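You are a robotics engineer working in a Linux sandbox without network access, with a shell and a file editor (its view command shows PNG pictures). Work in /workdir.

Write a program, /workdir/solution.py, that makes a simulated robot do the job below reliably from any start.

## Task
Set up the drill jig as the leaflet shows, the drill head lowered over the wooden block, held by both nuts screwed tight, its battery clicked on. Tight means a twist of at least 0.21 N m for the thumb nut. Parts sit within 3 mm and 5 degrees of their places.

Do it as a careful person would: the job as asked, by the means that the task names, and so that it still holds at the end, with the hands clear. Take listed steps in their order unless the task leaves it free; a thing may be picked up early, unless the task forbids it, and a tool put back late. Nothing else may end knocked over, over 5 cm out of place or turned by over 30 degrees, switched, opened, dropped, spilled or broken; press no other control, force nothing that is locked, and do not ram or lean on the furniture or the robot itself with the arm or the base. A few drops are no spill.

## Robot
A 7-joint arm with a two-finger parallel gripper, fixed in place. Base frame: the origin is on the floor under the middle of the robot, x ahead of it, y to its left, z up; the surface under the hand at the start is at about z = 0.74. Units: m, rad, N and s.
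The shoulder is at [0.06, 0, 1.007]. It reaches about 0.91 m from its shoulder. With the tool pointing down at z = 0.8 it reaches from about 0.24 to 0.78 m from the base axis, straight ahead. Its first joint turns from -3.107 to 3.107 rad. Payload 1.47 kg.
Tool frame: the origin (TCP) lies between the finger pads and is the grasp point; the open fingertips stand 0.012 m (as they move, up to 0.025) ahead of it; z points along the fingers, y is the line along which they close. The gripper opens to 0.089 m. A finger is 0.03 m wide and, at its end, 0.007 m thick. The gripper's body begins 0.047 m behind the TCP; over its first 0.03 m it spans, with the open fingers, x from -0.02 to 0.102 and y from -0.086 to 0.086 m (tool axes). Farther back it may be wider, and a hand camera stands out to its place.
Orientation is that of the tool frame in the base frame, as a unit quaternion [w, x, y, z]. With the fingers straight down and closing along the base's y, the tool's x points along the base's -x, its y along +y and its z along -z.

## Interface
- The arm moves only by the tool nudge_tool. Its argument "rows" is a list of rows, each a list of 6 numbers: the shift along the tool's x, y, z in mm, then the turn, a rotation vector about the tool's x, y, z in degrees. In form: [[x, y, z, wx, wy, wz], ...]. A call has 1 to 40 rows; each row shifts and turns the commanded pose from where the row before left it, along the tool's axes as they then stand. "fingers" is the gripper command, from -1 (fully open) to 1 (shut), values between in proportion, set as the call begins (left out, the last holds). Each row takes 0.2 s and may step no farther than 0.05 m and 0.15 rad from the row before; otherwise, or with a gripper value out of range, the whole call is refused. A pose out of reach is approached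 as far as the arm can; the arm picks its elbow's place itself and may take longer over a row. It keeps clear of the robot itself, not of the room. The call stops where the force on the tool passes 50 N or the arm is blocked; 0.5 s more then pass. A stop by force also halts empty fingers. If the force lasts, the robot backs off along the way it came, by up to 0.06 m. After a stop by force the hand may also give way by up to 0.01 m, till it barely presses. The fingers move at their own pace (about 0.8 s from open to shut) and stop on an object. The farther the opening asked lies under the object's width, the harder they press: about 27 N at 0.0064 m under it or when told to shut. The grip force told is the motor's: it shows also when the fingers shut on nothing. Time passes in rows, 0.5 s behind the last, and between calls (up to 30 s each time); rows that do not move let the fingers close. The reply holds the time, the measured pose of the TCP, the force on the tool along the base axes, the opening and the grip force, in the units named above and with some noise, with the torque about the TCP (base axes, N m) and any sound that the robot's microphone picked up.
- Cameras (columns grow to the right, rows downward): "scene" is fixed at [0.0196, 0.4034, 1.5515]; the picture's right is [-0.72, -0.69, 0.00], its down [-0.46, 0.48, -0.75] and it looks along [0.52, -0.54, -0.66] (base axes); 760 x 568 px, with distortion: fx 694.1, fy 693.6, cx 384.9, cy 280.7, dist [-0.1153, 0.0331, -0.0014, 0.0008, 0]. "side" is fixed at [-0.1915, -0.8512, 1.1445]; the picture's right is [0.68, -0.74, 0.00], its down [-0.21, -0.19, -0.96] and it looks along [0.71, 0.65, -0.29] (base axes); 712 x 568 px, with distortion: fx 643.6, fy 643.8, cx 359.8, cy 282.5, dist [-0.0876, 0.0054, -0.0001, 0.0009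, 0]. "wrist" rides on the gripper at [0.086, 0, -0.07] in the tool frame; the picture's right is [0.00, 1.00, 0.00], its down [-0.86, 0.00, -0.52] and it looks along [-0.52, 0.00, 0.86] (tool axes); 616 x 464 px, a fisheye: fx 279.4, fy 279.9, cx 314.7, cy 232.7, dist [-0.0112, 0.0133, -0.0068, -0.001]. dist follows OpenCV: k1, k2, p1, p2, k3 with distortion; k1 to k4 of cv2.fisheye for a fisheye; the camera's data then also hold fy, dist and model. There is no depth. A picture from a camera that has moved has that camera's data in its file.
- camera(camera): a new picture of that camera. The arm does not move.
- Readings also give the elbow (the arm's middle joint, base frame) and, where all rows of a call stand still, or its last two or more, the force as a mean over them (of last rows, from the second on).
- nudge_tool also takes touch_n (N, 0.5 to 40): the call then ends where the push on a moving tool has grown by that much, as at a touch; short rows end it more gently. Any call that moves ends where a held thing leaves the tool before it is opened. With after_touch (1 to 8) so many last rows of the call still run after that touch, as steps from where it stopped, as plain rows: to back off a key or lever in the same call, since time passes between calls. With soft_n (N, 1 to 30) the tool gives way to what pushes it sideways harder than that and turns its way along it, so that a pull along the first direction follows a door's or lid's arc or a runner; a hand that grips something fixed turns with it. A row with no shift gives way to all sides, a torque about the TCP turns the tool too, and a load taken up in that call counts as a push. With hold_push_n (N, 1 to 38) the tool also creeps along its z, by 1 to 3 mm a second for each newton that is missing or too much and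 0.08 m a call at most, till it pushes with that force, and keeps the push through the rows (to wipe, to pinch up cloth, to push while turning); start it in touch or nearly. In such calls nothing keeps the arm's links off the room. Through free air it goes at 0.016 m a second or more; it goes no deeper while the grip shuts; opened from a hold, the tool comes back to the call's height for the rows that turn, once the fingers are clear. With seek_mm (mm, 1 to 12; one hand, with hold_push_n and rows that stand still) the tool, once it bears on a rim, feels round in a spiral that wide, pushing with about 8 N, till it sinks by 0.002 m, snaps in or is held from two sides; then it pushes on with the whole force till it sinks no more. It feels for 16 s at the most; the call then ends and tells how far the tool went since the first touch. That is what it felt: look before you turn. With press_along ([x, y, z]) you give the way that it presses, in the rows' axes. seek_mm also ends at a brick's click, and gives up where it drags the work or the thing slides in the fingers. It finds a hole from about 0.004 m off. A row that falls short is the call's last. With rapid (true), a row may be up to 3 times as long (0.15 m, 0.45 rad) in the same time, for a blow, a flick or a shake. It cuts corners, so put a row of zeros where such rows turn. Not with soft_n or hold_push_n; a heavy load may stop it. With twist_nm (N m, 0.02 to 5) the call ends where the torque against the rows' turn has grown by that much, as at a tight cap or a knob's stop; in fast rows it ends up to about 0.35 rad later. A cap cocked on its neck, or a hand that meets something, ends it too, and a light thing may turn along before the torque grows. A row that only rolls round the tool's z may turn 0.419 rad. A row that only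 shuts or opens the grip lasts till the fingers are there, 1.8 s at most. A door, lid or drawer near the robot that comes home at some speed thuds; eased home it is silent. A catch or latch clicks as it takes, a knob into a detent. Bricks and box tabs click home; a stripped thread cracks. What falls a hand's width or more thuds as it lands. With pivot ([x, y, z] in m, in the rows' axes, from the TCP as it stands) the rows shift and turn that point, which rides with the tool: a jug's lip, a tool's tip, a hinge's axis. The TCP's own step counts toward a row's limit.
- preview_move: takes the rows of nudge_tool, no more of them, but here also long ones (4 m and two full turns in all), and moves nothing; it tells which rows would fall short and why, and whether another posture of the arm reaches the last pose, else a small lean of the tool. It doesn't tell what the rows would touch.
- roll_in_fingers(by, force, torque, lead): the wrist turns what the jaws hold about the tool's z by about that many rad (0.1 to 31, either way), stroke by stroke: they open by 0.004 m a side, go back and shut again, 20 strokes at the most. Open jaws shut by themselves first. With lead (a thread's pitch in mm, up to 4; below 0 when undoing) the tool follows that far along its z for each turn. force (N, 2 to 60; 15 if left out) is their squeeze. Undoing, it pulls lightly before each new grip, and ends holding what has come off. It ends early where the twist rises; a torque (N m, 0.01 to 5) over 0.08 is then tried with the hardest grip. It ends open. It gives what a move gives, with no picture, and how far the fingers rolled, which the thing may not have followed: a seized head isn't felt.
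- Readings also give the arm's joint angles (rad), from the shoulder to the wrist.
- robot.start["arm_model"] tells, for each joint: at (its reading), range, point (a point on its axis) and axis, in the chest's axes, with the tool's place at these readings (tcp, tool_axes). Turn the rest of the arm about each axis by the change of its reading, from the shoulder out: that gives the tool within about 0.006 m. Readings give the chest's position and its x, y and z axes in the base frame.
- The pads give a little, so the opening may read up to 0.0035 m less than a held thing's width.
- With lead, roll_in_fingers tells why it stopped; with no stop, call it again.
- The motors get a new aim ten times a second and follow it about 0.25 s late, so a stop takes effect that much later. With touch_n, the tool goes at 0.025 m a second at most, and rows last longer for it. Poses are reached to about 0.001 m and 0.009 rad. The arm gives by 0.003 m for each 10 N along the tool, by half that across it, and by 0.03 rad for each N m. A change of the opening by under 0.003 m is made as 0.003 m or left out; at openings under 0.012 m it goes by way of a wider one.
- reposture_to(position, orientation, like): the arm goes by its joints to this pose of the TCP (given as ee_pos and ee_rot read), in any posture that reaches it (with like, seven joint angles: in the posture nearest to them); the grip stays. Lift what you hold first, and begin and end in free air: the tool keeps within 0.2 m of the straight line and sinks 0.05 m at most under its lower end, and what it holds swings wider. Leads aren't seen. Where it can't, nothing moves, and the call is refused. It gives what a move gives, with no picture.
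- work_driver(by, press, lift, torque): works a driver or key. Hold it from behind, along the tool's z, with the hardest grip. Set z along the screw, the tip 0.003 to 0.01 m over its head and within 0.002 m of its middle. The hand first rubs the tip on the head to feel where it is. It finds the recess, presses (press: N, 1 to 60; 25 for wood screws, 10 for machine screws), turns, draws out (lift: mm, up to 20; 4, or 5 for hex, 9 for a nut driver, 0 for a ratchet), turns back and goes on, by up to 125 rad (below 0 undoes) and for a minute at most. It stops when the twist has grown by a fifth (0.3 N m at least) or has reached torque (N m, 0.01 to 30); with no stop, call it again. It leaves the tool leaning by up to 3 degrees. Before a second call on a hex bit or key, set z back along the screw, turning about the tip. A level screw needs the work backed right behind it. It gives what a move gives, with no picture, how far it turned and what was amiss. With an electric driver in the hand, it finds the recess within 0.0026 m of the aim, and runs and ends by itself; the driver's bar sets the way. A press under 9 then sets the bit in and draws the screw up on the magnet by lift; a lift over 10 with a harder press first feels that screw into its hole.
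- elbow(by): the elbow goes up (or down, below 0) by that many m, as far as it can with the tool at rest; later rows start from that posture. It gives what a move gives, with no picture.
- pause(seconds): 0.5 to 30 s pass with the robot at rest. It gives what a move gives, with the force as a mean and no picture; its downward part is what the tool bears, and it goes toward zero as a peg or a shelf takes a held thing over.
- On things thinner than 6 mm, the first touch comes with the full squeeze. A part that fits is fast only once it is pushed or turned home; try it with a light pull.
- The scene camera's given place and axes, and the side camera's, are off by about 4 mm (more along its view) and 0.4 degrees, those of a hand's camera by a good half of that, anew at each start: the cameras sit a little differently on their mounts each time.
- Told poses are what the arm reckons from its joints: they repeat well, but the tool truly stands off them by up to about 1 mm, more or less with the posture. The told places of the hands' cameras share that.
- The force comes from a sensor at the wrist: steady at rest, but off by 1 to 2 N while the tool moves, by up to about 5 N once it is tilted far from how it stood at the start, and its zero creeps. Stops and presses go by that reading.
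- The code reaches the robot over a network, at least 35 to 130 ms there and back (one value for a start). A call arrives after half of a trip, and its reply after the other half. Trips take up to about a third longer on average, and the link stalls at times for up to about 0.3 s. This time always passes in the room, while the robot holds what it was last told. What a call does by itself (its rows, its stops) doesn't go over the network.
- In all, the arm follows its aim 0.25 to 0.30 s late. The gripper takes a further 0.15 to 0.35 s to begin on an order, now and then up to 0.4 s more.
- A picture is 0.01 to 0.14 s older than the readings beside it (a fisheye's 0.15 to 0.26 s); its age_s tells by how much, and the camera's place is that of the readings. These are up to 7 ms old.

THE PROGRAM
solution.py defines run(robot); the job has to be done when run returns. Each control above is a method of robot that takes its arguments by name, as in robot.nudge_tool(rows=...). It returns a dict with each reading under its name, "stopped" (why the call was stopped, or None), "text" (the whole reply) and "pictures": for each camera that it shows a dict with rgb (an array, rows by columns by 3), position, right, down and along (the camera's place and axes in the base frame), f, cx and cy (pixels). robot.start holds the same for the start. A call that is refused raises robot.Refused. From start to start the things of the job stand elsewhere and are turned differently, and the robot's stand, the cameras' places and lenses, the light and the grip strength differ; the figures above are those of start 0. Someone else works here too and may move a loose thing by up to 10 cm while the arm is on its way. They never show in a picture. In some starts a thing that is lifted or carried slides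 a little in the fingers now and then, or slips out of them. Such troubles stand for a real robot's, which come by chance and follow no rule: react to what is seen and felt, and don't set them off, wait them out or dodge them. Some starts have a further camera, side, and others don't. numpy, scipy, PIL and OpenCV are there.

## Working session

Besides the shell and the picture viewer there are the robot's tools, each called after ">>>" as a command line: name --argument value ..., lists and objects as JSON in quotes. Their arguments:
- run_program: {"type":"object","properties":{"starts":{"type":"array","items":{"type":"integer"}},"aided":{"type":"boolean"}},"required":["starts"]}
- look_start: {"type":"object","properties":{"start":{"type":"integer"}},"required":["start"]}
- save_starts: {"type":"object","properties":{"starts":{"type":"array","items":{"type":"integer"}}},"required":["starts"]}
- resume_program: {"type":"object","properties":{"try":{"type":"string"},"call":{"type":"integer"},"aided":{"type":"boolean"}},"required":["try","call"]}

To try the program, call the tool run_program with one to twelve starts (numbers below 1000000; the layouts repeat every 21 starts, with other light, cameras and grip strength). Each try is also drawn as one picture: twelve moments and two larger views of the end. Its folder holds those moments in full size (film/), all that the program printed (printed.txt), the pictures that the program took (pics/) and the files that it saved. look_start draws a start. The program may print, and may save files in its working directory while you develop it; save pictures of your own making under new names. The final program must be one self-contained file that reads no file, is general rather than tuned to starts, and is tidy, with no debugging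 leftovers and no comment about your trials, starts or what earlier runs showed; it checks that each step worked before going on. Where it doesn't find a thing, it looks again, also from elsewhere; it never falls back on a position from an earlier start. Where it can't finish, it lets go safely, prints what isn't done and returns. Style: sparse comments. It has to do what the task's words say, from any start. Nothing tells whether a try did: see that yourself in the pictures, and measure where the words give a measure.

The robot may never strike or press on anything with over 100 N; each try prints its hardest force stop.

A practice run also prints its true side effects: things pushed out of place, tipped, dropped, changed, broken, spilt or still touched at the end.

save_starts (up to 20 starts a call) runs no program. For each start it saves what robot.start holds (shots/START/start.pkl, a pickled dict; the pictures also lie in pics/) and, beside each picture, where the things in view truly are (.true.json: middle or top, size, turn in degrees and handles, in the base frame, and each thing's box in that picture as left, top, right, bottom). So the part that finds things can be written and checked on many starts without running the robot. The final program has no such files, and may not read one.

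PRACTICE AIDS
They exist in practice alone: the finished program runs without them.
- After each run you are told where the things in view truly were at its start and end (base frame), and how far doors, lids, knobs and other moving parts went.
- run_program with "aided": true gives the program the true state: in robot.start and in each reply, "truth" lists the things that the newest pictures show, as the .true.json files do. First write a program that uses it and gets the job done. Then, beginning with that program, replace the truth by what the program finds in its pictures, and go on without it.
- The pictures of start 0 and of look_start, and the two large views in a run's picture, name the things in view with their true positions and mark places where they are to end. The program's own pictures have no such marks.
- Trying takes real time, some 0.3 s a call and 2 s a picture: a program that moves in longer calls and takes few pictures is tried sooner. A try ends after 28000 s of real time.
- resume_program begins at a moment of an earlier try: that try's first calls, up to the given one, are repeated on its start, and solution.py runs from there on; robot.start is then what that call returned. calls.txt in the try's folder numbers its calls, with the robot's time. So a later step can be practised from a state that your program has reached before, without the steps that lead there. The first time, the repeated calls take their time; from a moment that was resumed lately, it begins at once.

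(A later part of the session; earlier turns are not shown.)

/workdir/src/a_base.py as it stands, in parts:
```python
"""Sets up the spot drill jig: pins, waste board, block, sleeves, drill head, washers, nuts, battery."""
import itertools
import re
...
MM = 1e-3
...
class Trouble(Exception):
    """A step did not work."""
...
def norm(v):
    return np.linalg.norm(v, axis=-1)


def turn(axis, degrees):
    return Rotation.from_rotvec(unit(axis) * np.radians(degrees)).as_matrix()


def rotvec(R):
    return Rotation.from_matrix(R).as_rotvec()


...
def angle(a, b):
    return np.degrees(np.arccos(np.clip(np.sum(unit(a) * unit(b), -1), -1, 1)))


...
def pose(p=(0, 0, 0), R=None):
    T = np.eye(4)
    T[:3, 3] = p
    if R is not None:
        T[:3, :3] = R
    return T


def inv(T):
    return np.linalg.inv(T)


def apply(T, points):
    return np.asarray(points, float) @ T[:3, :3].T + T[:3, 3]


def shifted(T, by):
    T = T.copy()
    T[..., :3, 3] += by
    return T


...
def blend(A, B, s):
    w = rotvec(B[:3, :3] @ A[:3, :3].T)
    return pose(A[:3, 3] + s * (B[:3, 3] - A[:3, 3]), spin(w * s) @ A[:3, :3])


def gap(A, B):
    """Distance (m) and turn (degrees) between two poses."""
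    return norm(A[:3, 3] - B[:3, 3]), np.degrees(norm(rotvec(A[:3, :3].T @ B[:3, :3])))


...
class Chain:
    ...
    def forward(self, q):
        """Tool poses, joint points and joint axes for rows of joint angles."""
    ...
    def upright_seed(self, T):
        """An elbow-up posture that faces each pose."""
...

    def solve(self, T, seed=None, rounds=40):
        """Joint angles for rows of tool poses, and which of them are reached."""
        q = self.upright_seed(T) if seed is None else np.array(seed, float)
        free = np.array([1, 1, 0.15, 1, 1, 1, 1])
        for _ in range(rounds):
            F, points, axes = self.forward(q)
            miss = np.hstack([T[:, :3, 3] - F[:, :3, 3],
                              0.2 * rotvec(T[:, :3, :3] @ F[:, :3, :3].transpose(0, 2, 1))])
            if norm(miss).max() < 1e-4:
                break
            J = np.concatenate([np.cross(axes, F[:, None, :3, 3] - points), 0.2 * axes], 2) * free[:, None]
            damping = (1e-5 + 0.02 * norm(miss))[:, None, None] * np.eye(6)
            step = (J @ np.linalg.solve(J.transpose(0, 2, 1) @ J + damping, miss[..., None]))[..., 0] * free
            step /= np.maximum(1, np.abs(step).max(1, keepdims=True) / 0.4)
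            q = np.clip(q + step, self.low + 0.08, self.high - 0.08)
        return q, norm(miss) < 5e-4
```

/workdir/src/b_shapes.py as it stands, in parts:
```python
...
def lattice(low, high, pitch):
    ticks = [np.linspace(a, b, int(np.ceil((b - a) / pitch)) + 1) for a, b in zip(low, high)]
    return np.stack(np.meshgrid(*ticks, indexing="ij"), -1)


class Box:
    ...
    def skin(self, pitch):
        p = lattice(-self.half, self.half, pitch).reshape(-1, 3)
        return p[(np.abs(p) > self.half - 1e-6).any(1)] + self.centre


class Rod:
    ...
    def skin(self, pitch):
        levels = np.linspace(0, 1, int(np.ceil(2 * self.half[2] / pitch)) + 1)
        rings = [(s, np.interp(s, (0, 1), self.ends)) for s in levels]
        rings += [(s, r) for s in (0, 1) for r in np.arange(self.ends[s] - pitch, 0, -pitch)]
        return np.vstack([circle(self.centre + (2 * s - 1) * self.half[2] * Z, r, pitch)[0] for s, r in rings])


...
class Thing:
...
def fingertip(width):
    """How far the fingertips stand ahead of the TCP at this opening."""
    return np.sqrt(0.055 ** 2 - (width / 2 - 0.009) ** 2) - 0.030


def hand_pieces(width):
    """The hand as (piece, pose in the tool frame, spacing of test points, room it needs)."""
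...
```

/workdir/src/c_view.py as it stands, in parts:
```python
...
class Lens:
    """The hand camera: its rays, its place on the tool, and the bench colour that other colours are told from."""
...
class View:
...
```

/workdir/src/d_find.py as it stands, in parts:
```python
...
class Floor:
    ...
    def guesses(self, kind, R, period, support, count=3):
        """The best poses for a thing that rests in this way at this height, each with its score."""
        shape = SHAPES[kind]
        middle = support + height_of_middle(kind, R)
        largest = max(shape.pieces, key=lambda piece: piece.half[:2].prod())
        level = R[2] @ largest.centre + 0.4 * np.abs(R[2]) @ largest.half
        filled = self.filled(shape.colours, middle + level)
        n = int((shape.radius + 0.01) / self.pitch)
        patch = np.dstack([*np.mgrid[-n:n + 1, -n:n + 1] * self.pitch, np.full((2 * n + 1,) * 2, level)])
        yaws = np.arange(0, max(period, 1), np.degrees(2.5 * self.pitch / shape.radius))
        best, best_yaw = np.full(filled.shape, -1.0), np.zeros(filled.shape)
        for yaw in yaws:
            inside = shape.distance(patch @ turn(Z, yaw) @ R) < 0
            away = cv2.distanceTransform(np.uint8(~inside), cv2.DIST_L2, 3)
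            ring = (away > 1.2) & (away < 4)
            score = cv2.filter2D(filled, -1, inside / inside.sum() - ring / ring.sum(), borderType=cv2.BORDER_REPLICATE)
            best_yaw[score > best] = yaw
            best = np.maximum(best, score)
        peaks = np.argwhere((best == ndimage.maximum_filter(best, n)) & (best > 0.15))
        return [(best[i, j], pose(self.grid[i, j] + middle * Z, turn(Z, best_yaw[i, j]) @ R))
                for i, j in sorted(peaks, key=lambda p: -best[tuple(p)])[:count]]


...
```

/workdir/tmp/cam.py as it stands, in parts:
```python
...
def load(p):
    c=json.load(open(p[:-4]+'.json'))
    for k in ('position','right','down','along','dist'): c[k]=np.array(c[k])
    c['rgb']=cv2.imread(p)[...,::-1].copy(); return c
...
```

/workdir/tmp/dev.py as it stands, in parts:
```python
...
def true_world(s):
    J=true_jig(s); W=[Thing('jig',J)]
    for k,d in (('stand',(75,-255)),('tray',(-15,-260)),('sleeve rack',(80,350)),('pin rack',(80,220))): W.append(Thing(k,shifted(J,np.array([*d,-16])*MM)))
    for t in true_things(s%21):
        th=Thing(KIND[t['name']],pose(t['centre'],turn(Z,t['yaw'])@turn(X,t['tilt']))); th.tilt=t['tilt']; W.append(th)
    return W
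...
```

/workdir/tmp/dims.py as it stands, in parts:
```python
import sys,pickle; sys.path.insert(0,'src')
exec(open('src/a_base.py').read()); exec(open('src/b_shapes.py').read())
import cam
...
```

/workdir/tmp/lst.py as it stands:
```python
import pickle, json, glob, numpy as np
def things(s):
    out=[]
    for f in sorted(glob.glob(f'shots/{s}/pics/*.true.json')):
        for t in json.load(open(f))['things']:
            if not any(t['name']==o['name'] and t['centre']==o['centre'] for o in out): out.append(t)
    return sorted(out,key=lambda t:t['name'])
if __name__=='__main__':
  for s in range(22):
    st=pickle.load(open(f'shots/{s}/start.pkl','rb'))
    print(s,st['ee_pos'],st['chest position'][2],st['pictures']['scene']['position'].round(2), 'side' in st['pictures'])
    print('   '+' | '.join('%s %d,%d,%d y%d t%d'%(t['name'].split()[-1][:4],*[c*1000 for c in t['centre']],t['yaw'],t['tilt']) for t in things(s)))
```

```bash
cd /workdir; python3 - <<'E'
s=open('src/d_find.py').read()
a=s.index("        level = R[2] @ largest.centre"); b=s.index("            best_yaw[score > best] = yaw")
s=s[:a]+'''        tall = np.abs(R[2]) @ largest.half
        cuts = R[2] @ largest.centre + tall * np.array([-0.85, 0.85] if tall > 15.5 * MM else [0.4])
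        maps = [self.filled(shape.colours, middle + cut) for cut in cuts]
        n = int((shape.radius + 0.01) / self.pitch)
        patch = np.dstack([*np.mgrid[-n:n + 1, -n:n + 1] * self.pitch, np.zeros((2 * n + 1,) * 2)])
        best, best_yaw = np.full(maps[0].shape, -1.0), np.zeros(maps[0].shape)
        for yaw in np.arange(0, max(period, 1), np.degrees(2.5 * self.pitch / shape.radius)):
            score = 0
            for cut, filled in zip(cuts, maps):
                inside = shape.distance((patch + cut * Z) @ turn(Z, yaw) @ R) < 0
                away = cv2.distanceTransform(np.uint8(~inside), cv2.DIST_L2, 3)
                ring = (away > 1.2) & (away < 4)
                stencil = (inside / inside.sum() - ring / ring.sum()) / len(cuts)
                score = score + cv2.filter2D(filled, -1, stencil, borderType=cv2.BORDER_REPLICATE)
'''+s[b:]
open('src/d_find.py','w').write(s)
s=open('src/a_base.py').read()
a=s.index("    def solve(")
s=s[:a]+'''    def spare_reach(self, T):
        """Roughly how much farther out each pose could lie."""
        wrist = apply(inv(self.tool), self.points[5])
        to = (self.shoulder - T[:, :3, 3])[:, None] @ T[:, :3, :3]
        arm = norm(self.points[3] - self.shoulder) + norm(self.points[5] - self.points[3])
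        return arm - np.hypot(norm(to[:, 0, :2]) - norm(wrist[:2]), to[:, 0, 2] - wrist[2])

    def solve(self, T, seed=None):
        """Joint angles for rows of tool poses, and which of them are reached."""
        low, high = self.low + 0.1, self.high - 0.1
        q = np.clip(self.upright_seed(T) if seed is None else np.broadcast_to(seed, (len(T), 7)), low, high)
        for _ in range(45):
            F, points, axes = self.forward(q)
            miss = np.hstack([T[:, :3, 3] - F[:, :3, 3],
                              0.2 * rotvec(T[:, :3, :3] @ F[:, :3, :3].transpose(0, 2, 1))])
            if norm(miss).max() < 1e-4:
                break
            full = np.concatenate([np.cross(axes, F[:, None, :3, 3] - points), 0.2 * axes], 2)
            damping = (1e-5 + 0.02 * norm(miss))[:, None, None] * np.eye(6)
            free = np.tile([1, 1, 0.2, 1, 1, 1, 1], (len(q), 1))
            for _ in range(2):
                J = full * free[..., None]
                step = (J @ np.linalg.solve(J.transpose(0, 2, 1) @ J + damping, miss[..., None]))[..., 0] * free
                stuck = (q <= low) & (step < 0) | (q >= high) & (step > 0)
                free = np.where(stuck.any(1, keepdims=True), ~stuck, free)
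            q = np.clip(q + step / np.maximum(1, np.abs(step).max(1, keepdims=True) / 0.4), low, high)
        return q, norm(miss) < 5e-4
'''
open('src/a_base.py','w').write(s)
E
cat > src/e_arm.py <<'E'


# ---------------------------------------------------------------- the arm

OPEN = 0.089


class Arm:
    def __init__(self, robot):
        self.robot, self.chain = robot, Chain(robot.start)
        self.heard = []
        self.note(robot.start)
        self.lens = Lens(robot.start["pictures"]["wrist"], self.T)

    def note(self, reply):
        self.reply = reply
        self.T = pose(reply["ee_pos"], Rotation.from_quat(np.roll(reply["ee_rot"], -1)).as_matrix())
        self.q, self.width = np.array(reply["joint angles"]), reply["width"]
        self.force, self.torque = np.array(reply.get("mean force", reply["ft_force"])), np.array(reply["torque"])
        return reply

    def call(self, control, **arguments):
        try:
            return self.note(getattr(self.robot, control)(**arguments))
        except self.robot.Refused as refusal:
            raise Trouble(f"the robot refused a move: {refusal}") from None

    def move(self, target, speed=0.15, rate=35, rest=0, **options):
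        """Goes straight to the pose at this speed (m/s) and rate (degrees/s); tells whether it got there."""
        distance, degrees = gap(self.T, target)
        count = min(int(max(distance / speed, degrees / rate) / 0.2) + 1, 40 - rest)
        way = [blend(self.T, target, s) for s in np.linspace(0, 1, count + 1)]
        steps = [inv(a) @ b for a, b in zip(way, way[1:])]
        rows = [[*(s[:3, 3] / MM), *np.degrees(rotvec(s[:3, :3]))] for s in steps] + [[0] * 6] * rest
        stopped = self.call("nudge_tool", rows=np.round(rows, 4).tolist(), **options)["stopped"]
        distance, degrees = gap(self.T, target)
        return not stopped and distance < 4 * MM and degrees < 2.5

    def go(self, target, **options):
        if not self.move(target, **options):
            raise Trouble(self.reply["stopped"] or "the arm fell short of its aim")

    def go_exactly(self, target, **options):
        for _ in range(3):
            self.go(target, rest=1, **options)
            distance, degrees = gap(self.T, target)
            if distance < 0.22 * MM and degrees < 0.2:
                break

    def swing_to(self, target, q):
        quaternion = np.roll(Rotation.from_matrix(target[:3, :3]).as_quat(), 1)
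        self.call("reposture_to", position=target[:3, 3].tolist(), orientation=quaternion.tolist(), like=q.tolist())
        if self.reply["stopped"]:
            raise Trouble(self.reply["stopped"])

    def set_opening(self, width):
        self.call("nudge_tool", rows=[[0] * 6], fingers=float(np.clip(1 - 2 * width / OPEN, -1, 1)))

    def rest(self):
        self.call("pause", seconds=0.5)

    def look(self):
        self.rest()
        picture = self.robot.camera(camera="wrist")["pictures"]["wrist"]
        return View(self.lens, picture, self.T[:3, 3], self.width)


# ---------------------------------------------------------------- room to move

@functools.cache
def hand_points(width_mm):
    """Test points on the hand, and the room that each needs."""
    parts = [(apply(T, piece.skin(pitch * MM)), need * MM) for piece, T, pitch, need in hand_pieces(width_mm * MM)]
    return np.vstack([p for p, _ in parts]), np.hstack([np.full(len(p), need) for p, need in parts])


def carried(poses, points):
    return points @ poses[:, :3, :3].transpose(0, 2, 1) + poses[:, None, :3, 3]


def room(points, need, things, bench=-np.inf, far=0.03):
    """For each row of points, the least room to spare."""
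    spare = np.minimum((points[..., 2] - bench - need).min(1), far)
    low, high = points.min(1), points.max(1)
    reach = far + np.max(need)
    for thing in things:
        near = norm(np.clip(thing.p, low, high) - thing.p) < thing.shape.radius + reach
        if near.any():
            spare[near] = np.minimum(spare[near], (thing.distance(points[near], reach) - need).min(1))
    return spare


def hand_room(poses, width, things, bench=-np.inf):
    points, need = hand_points(round(width / MM))
    return room(carried(np.array(poses), points), need, things, bench)


def link_room(chain, q, things, bench):
    joints = chain.forward(q)[1]
    forearm = joints[:, None, 3] + np.linspace(0, 1, 9)[:, None] * (joints[:, None, 5] - joints[:, None, 3])
    return room(forearm, np.linspace(0.11, 0.06, 9), things, bench)


def awkwardness(chain, q):
    """Grows as joints near their ends and as the arm stretches out or swings its elbow aside."""
    slack = np.minimum(q - chain.low, chain.high - q).min(1)
    return np.maximum(0.6 - slack, 0) * 2 + np.maximum(0.9 - q[:, 3], 0) * 2 + np.abs(q[:, 2])


# ---------------------------------------------------------------- grasps

# Faces to pinch: closing axis, width, their span across that axis and along z, the depth worth having (mm).
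GRIPS = {
    "pin": [(Y, 14, (0, 0), (-12, 20), 20)],
    "sleeve": [(Y, 21.6, (0, 0), (19, 49.5), 22)],
    "washer": [(Y, 23, (0, 0), (-2.5, 2.5), 4.6)],
    "nut": [(Y, 29.6, (0, 0), (-8, 8), 13)],
    "board": [(Y, 50, (-16, 16), (-6, 6), 11)],
    "block": [(Y, 50, (-16, 16), (-9, 9), 15)],
    "battery": [(Y, 42, (-19, 19), (-17, 17), 22), (X, 39, (-21, 21), (-17, 17), 22)],
    "head": [(X, 49, (-23, 23), (11, 67), 36)],
}
# Further faces, good only for fetching a part nearer.
FETCH_GRIPS = {
    "board": [(Y, 50, (s * 16, s * 48), (-6, 6), 11) for s in BOTH],
    "block": [(Y, 50, (s * 16, s * 48), (-9, 9), 15) for s in BOTH],
    "head": [(X, 27.7, (0, 0), (-20, -7), 30)],
}


@functools.cache
def grasps(kind, fetching):
    """Tool poses in the part's frame, with their widths, costs and a number shared by those alike but for symmetry."""
    poses, widths, costs, families = [], [], [], []
    pitches = np.unique(np.hstack([np.arange(-30, 31, 5), [-12, 12], np.arange(-180, 180, 7.5)]))
    spins = np.arange(0, 360, 10 if kind in ROUND else 180)
    faces = GRIPS[kind] + FETCH_GRIPS.get(kind, []) * fetching
    for number, (axis, width, across, along, worth) in enumerate(faces):
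        face = lattice((min(across), along[0]), (max(across), along[1]), worth / 14).reshape(-1, 2)
        face = face @ np.array([np.cross(axis, Z), Z])
        middle = face.mean(0)
        ample = np.sum((face[:, 2] > along[1] - worth) & (norm(face[:, :2] - middle[:2]) < 14.5))
        for pitch, aside in itertools.product(pitches, (0, -6, 6, -11, 11)):
            z = turn(axis, pitch) @ -Z
            R = np.stack([np.cross(axis, z), axis, z], 1)
            spots = (face - middle) @ R - aside * X
            spots = spots[np.abs(spots[:, 0]) < 14.5, 2]
            for depth in spots.min() + worth * np.array([0.4, 0.55, 0.7, 0.82, 0.92, 1.0, 1.15, 1.3, 1.5]):
                held = np.sum((spots < depth) & (spots > depth - 40)) / ample
                if held < 0.33:
                    continue
                G = pose((middle + R @ [aside, 0, depth]) * MM - fingertip(width * MM) * z, R)
                cost = 3 * abs(1 - held) + abs(aside) / 10 + abs((depth - spots.min()) / worth - 1) / 3
                poses += [pose(R=turn(Z, s)) @ G for s in spins]
                widths += [width * MM] * len(spins)
                costs += [cost + 2 * (number >= len(GRIPS[kind]))] * len(spins)
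                families += [len(poses)] * len(spins)
    return np.array(poses), np.array(widths), np.array(costs), np.array(families)


class Transfer:
    """A way to take a thing to a goal: the grasp, the openings before and after, and the arm's postures."""

    def __init__(self, grasp, width, opening, q):
        self.grasp, self.width, self.opening, self.q = grasp, width, opening, q
        self.goal = self.goal_q = self.release = None


def rising(T, height):
    return [shifted(T, h * Z) for h in np.linspace(0, height, int(height / 0.012) + 2)]


class Planner:
    def __init__(self, chain, things, bench):
        self.chain, self.things, self.bench = chain, things, bench

    def picks(self, thing, others, fetching, allowed=None):
        """Grasps that can be taken where the thing lies, best first, each with its family."""
        G, widths, costs, families = grasps(thing.kind, fetching)
        T = thing.T @ G
        lean = angle(T[:, :3, 2], -Z)
        lowest = T[:, 2, 3] + T[:, 2, 2] * fingertip(widths) - np.abs(T[:, 2, 0]) * 0.0155 - np.abs(T[:, 2, 1]) * widths / 2
        spare = self.chain.spare_reach(T)
        usable = (lean < 68) & (lowest > self.bench + 0.4 * MM) & (spare > 2 * MM)
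        if allowed:
            usable &= allowed(G)
        facing = angle(T[:, :2, 0], T[:, :2, 3] - self.chain.shoulder[:2])
        costs = costs + lean / 25 + (facing / 180) ** 3 * 0.3 + np.maximum(0.02 - spare, 0) * 60
        order = np.flatnonzero(usable)[np.argsort(costs[usable])]
        for batch in np.array_split(order, len(order) // 60 + 1)[:25]:
            found = []
            for width in np.unique(widths[batch]):
                found += self.free_picks(thing, others, batch[widths[batch] == width], T, width)
            for extra, i, opening, q in sorted(found, key=lambda f: f[0] + costs[f[1]]):
                yield Transfer(G[i], widths[i], opening, q), families[i]

    def free_picks(self, thing, others, batch, T, width):
        batch = batch[hand_room(T[batch], width, others, self.bench) > 0]
        found = []
        for slack in (16 * MM, 10 * MM, 6 * MM):
            if not len(batch):
                break
            spare = hand_room(T[batch], width + slack, others)
            fits = (spare > 0) & (hand_room(T[batch], width + slack, [thing]) > 0)
            if fits.any():
                q, reached = self.chain.solve(T[batch[fits]])
                reached &= link_room(self.chain, q, others, self.bench) > 0
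                extra = awkwardness(self.chain, q) + np.maximum(1 - spare[fits] / 0.006, 0) + (0.016 - slack) * 60
                found += [(e, i, width + slack, a) for e, i, a, ok in zip(extra, batch[fits], q, reached) if ok]
            batch = batch[~fits]
        return found

    def place(self, thing, others, way, goals, lift):
        """Completes the transfer with the best of the goals that its grasp can serve."""
        T = goals @ way.grasp
        usable = (angle(T[:, :3, 2], -Z) < 68) & (self.chain.spare_reach(T) > 0.01)
        if usable.any():
            usable[usable] = hand_room(T[usable], way.width, others, self.bench) > 0
        if not usable.any():
            return False
        goals, T = goals[usable], T[usable]
        q, reached = self.chain.solve(T)
        reached &= self.chain.solve(shifted(T, lift * Z), q)[1] & (link_room(self.chain, q, others, self.bench) > 0)
        tight = np.maximum(1 - hand_room(shifted(T, 4 * MM * Z), way.width + 8 * MM, others) / 0.006, 0)
        for i in np.argsort(awkwardness(self.chain, q) + tight + np.abs(q[:, 6]) / 30)[:8]:
            for slack in (16 * MM, 8 * MM) * bool(reached[i]):
                around = others + [Thing(thing.kind, goals[i])]
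                if hand_room(rising(T[i], lift), way.width + slack, around).min() > 0:
                    way.goal, way.goal_q, way.release = goals[i], q[i], way.width + slack
                    return True
        return False

    def transfer(self, thing, goals, lift, fetching=False, allowed=None, ignoring=()):
        others = [t for t in self.things if t is not thing and t not in ignoring]
        hopeless = set()
        for way, family in self.picks(thing, others, fetching, allowed):
            if family in hopeless:
                continue
            if not self.place(thing, others, way, np.array(goals), lift):
                hopeless.add(family)
            elif hand_room(rising(thing.T @ way.grasp, 0.1), way.opening, others + [thing]).min() > 0:
                return way
            if len(hopeless) > 120:
                break
        return None
E
sed -i 's/^import itertools/import functools\nimport itertools/' src/a_base.py
cat > src/f_seats.py <<'E'


# ---------------------------------------------------------------- the leaflet's steps

class Seat:
    """A part's place on the jig, and how far above it the part first meets the jig (mm)."""

    def __init__(self, kind, place, entry):
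        self.kind, self.T, self.entry = kind, pose(np.array(place) * MM), entry * MM
        self.thing = None

    def goals(self, jig):
        """The poses in which the part may be let go."""
        T = jig.T @ self.T
        if self.kind in ("board", "block"):
            # Leaning toward the fences takes the hand camera's bracket past the post.
            T = T @ pose(3 * MM * Z, turn(X, -7))
        return [T @ pose(R=turn(Z, a)) for a in range(0, 360, 15 if self.kind in ROUND else 180)]

    def allows(self, G):
        """Which grasps suit the way this part goes in."""
        pitch = angle(G[:, :3, 2], -Z)
        if self.kind == "nut":
            return (pitch < 1) & (norm(G[:, :2, 3]) < MM)
        if self.kind in ("board", "block"):
            return (pitch > 7) & (pitch < 16) & (G[:, 2, 0] < 0)
        return pitch < {"washer": 11, "battery": 26, "sleeve": 61, "pin": 53, "head": 61}[self.kind]


def leaflet_steps():
    posts = [s * POST for s in BOTH]
    return ([Seat("pin", (x, y, 12), 12) for x, y in PIN_HOLES]
            + [Seat("board", (0, 0, 6), 33), Seat("block", (0, 0, 21), 21)]
            + [Seat("sleeve", (x, 0, 49.5), POST_TOP) for x in posts]
            + [Seat("head", (0, 0, 106), POST_TOP - 99)]
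            + [Seat("washer", (x, 0, 119.5), POST_TOP - 117) for x in posts]
            + [Seat("nut", (x, 0, 130), POST_TOP - 122) for x in posts]
            + [Seat("battery", (0, 0, 189.8), 6)])
E
cat > tmp/plantest.py <<'E'
from dev import *
for s in map(int,sys.argv[1:]):
    st=pickle.load(open(f'shots/{s}/start.pkl','rb')); ch=Chain(st)
    W=true_world(s)
    if os.path.exists(f'tmp/world{s}.pkl'):
        for k,T in pickle.load(open(f'tmp/world{s}.pkl','rb')):
            if k=='leaflet': W.append(Thing(k,T))
            for w in W:
                if w.kind==k and getattr(w,'tilt',0) and norm(w.p-T[:3,3])<.006: w.T=pose(w.p,T[:3,:3])
    for w in W:
        if w.kind=='washer' and not w.tilt: w.T[2,3]+=.0005
    P=Planner(ch,W,.74); out=[]
    for seat in leaflet_steps():
        th=[w for w in W if w.kind==seat.kind and not w.fitted][0]; t0=time.time()
        way=P.transfer(th,seat.goals(W[0]),seat.entry+.02,allowed=seat.allows); tag=''
        if not way:
            way=next(P.picks(th,[w for w in W if w is not th],True),[None])[0]; tag='F'
        out.append(seat.kind[:3]+tag+(':%.0f/%.0f'%(angle((th.T@way.grasp)[:3,2],-Z),angle(way.grasp[:3,2],-Z))+('w%.0f'%(way.width*1000) if seat.kind=='head' else '')+('s%.0f'%((way.opening-way.width)*1000) if way.opening-way.width<.015 else '') if way else ':NONE')+('(%.0fs)'%(time.time()-t0) if time.time()-t0>3 else ''))
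        th.T=W[0].T@seat.T; th.fitted=True
    print(s,*out,flush=True)
E
export OMP_NUM_THREADS=1 OPENBLAS_NUM_THREADS=1; (python3 tmp/findall.py 1 3 5 > tmp/o1 2>&1 & python3 tmp/findall.py 4 10 17 > tmp/o2 2>&1; wait); cat tmp/o1 tmp/o2 | tr -d "'(),"; (python3 tmp/plantest.py 0 1 3 5 7 9 > tmp/o1 2>&1 & python3 tmp/plantest.py 4 12 20 10 15 17 18 > tmp/o2 2>&1; wait); cat tmp/o1 tmp/o2
```

```text
1 [ 3.  7. 22. 49.] [ 880.48 -136.11  744.1 ] -70 [ji 1.47 1 0 st 1.55 1 180 tr 1.38 1 0 sl 1.51 1 180 pi 1.62 11 180]
    bat 1.04 sle 1.59 sle 1.63 hea 1.41 pin 1.65 pin 1.52 was 1.49 was 1.32 <<e0.6 t29/25 y0>> nut 1.34 nut 1.39 boa 1.62 blo 1.59
3 [ 3.  7. 23. 50.] [965.71 -21.   743.42] -84 [ji 1.39 1 0 st 1.23 1 180 sl 1.35 1 180 tr 1.2 1 0 pi 1.44 12 180]
    bat 1.28 sle 1.24 sle 1.32 hea 1.18 pin 1.44 pin 1.35 was 1.44 was 1.42 nut 1.32 nut 1.35 boa 1.40 blo 1.53
5 [ 3.  6. 21. 49.] [ 911.52 -151.88  744.22] -97 [ji 1.3 0 0 st 1.25 1 180 sl 1.4 1 180 pi 1.51 11 180 tr 1.28 0 0]
    bat 1.34 sle 1.48 sle 1.46 hea 1.38 pin 1.56 pin 1.53 was 1.51 was 1.50 nut 1.34 nut 1.28 boa 1.41 blo 1.58
4 [ 3.  6. 23. 50.] [889.01 129.8  744.52] -111 [ji 1.43 0 0 st 1.34 1 180 tr 1.2 1 0 sl 1.43 1 180 pi 1.57 11 180]
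    bat 1.26 sle 1.43 sle 1.49 hea 1.26 pin 1.57 pin 1.32 was 1.52 was 1.36 nut 1.28 nut 1.31 boa 1.61 blo 1.70
10 [ 3.  7. 21. 48.] [930.99  99.09 744.2 ] -86 [ji 1.42 0 0 st 1.39 0 180 tr 1.39 1 0 pi 1.6 11 180]
    bat 1.41 sle 1.52 sle 1.64 hea 1.35 pin 1.64 pin 1.60 was 1.54 was 1.47 nut 1.35 nut 1.36 boa 1.45 blo 1.65
17 [ 3.  6. 22. 51.] [954.86 -42.2  744.88] -92 [ji 1.5 0 0 st 1.33 0 180 sl 1.17 573 180 pi 1.67 11 180 tr 0.8 935 90]
    bat 1.25 sle 1.50 sle 1.55 hea 1.14 pin 1.58 pin 1.64 was 1.51 was 1.59 nut 1.31 nut 1.30 boa 1.61 blo 1.65
0 pin:0/0 pin:0/0 boa:10/10 blo:10/10 sle:0/0 sle:0/0 heaF:0/90w49 was:0/0 was:0/0 nut:0/0 nut:0/0 bat:0/0
1 pin:0/0 pin:0/0 boa:10/10 blo:10/10 sle:0/0 sle:0/0 hea:30/30w49 was:27/10(4s) wasF:10/38 nut:0/0 nutF:8/8 batF:NONE
3 pin:0/0 pin:0/0 boa:10/10 blo:10/10 sle:0/0 sle:0/0 heaF:8/97w28 was:0/0 was:0/0 nut:0/0 nut:0/0 bat:25/25
5 pin:0/0 pin:0/0 boa:10/10 blo:10/10 sle:0/0 sle:0/0 hea:31/60w49 was:0/0 wasF:NONE(3s) nut:0/0 nutF:38/38s10 bat:10/10
7 pin:0/0 pin:0/0 boa:10/10 blo:10/10 sle:0/0 sle:0/0 hea:68/23w49s6 wasF:1/38 was:0/0 nut:0/0 nutF:NONE bat:0/0
9 pin:10/10 pin:0/0 boa:10/10 bloF:10/10 sle:0/0 sle:0/0 hea:61/20w49s10 wasF:3/30(5s) was:0/0 nut:0/0 nut:0/0 batF:NONE
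4 pin:0/0 pin:25/53 boa:10/10 blo:10/10 sle:0/0 sle:0/0 heaF:NONE was:0/0 was:17/8 nut:0/0 nut:0/0 bat:0/0
12 pin:0/0 pin:0/0 boaF:38/38 blo:10/10 sle:0/0 sle:0/0 hea:30/60w49 was:0/0 was:0/0 nut:0/0 nut:0/0 bat:25/25
20 pin:5/5 pin:0/0 boa:10/10 blo:10/10 sle:0/0 sle:0/0 hea:23/60w49 was:0/0 was:0/0 nut:7/0 nutF:15/15 bat:0/0
10 pin:0/0 pin:0/0 boa:10/10 blo:10/10 sle:0/0 sle:0/0 heaF:16/105w49 was:32/8(5s) was:0/0 nut:0/0 nutF:20/20 bat:25/25
15 pin:0/0 pin:0/0 boa:10/10 blo:10/10 sle:0/0 sle:0/0 heaF:NONE was:0/0 was:30/8(4s) nut:39/0 nutF:8/8 bat:15/15
17 pin:0/0 pin:0/0 boa:10/10 blo:10/10 sle:0/0 sle:0/0 heaF:NONE was:0/0 was:0/0 nut:0/0 nut:0/0 bat:10/10(5s)
18 pin:0/0 pin:0/0 boa:10/10 blo:10/10 sle:0/0 sle:0/0 hea:30/30w49 was:0/0 was:0/0 nut:0/0 nut:0/0 batF:NONE
```

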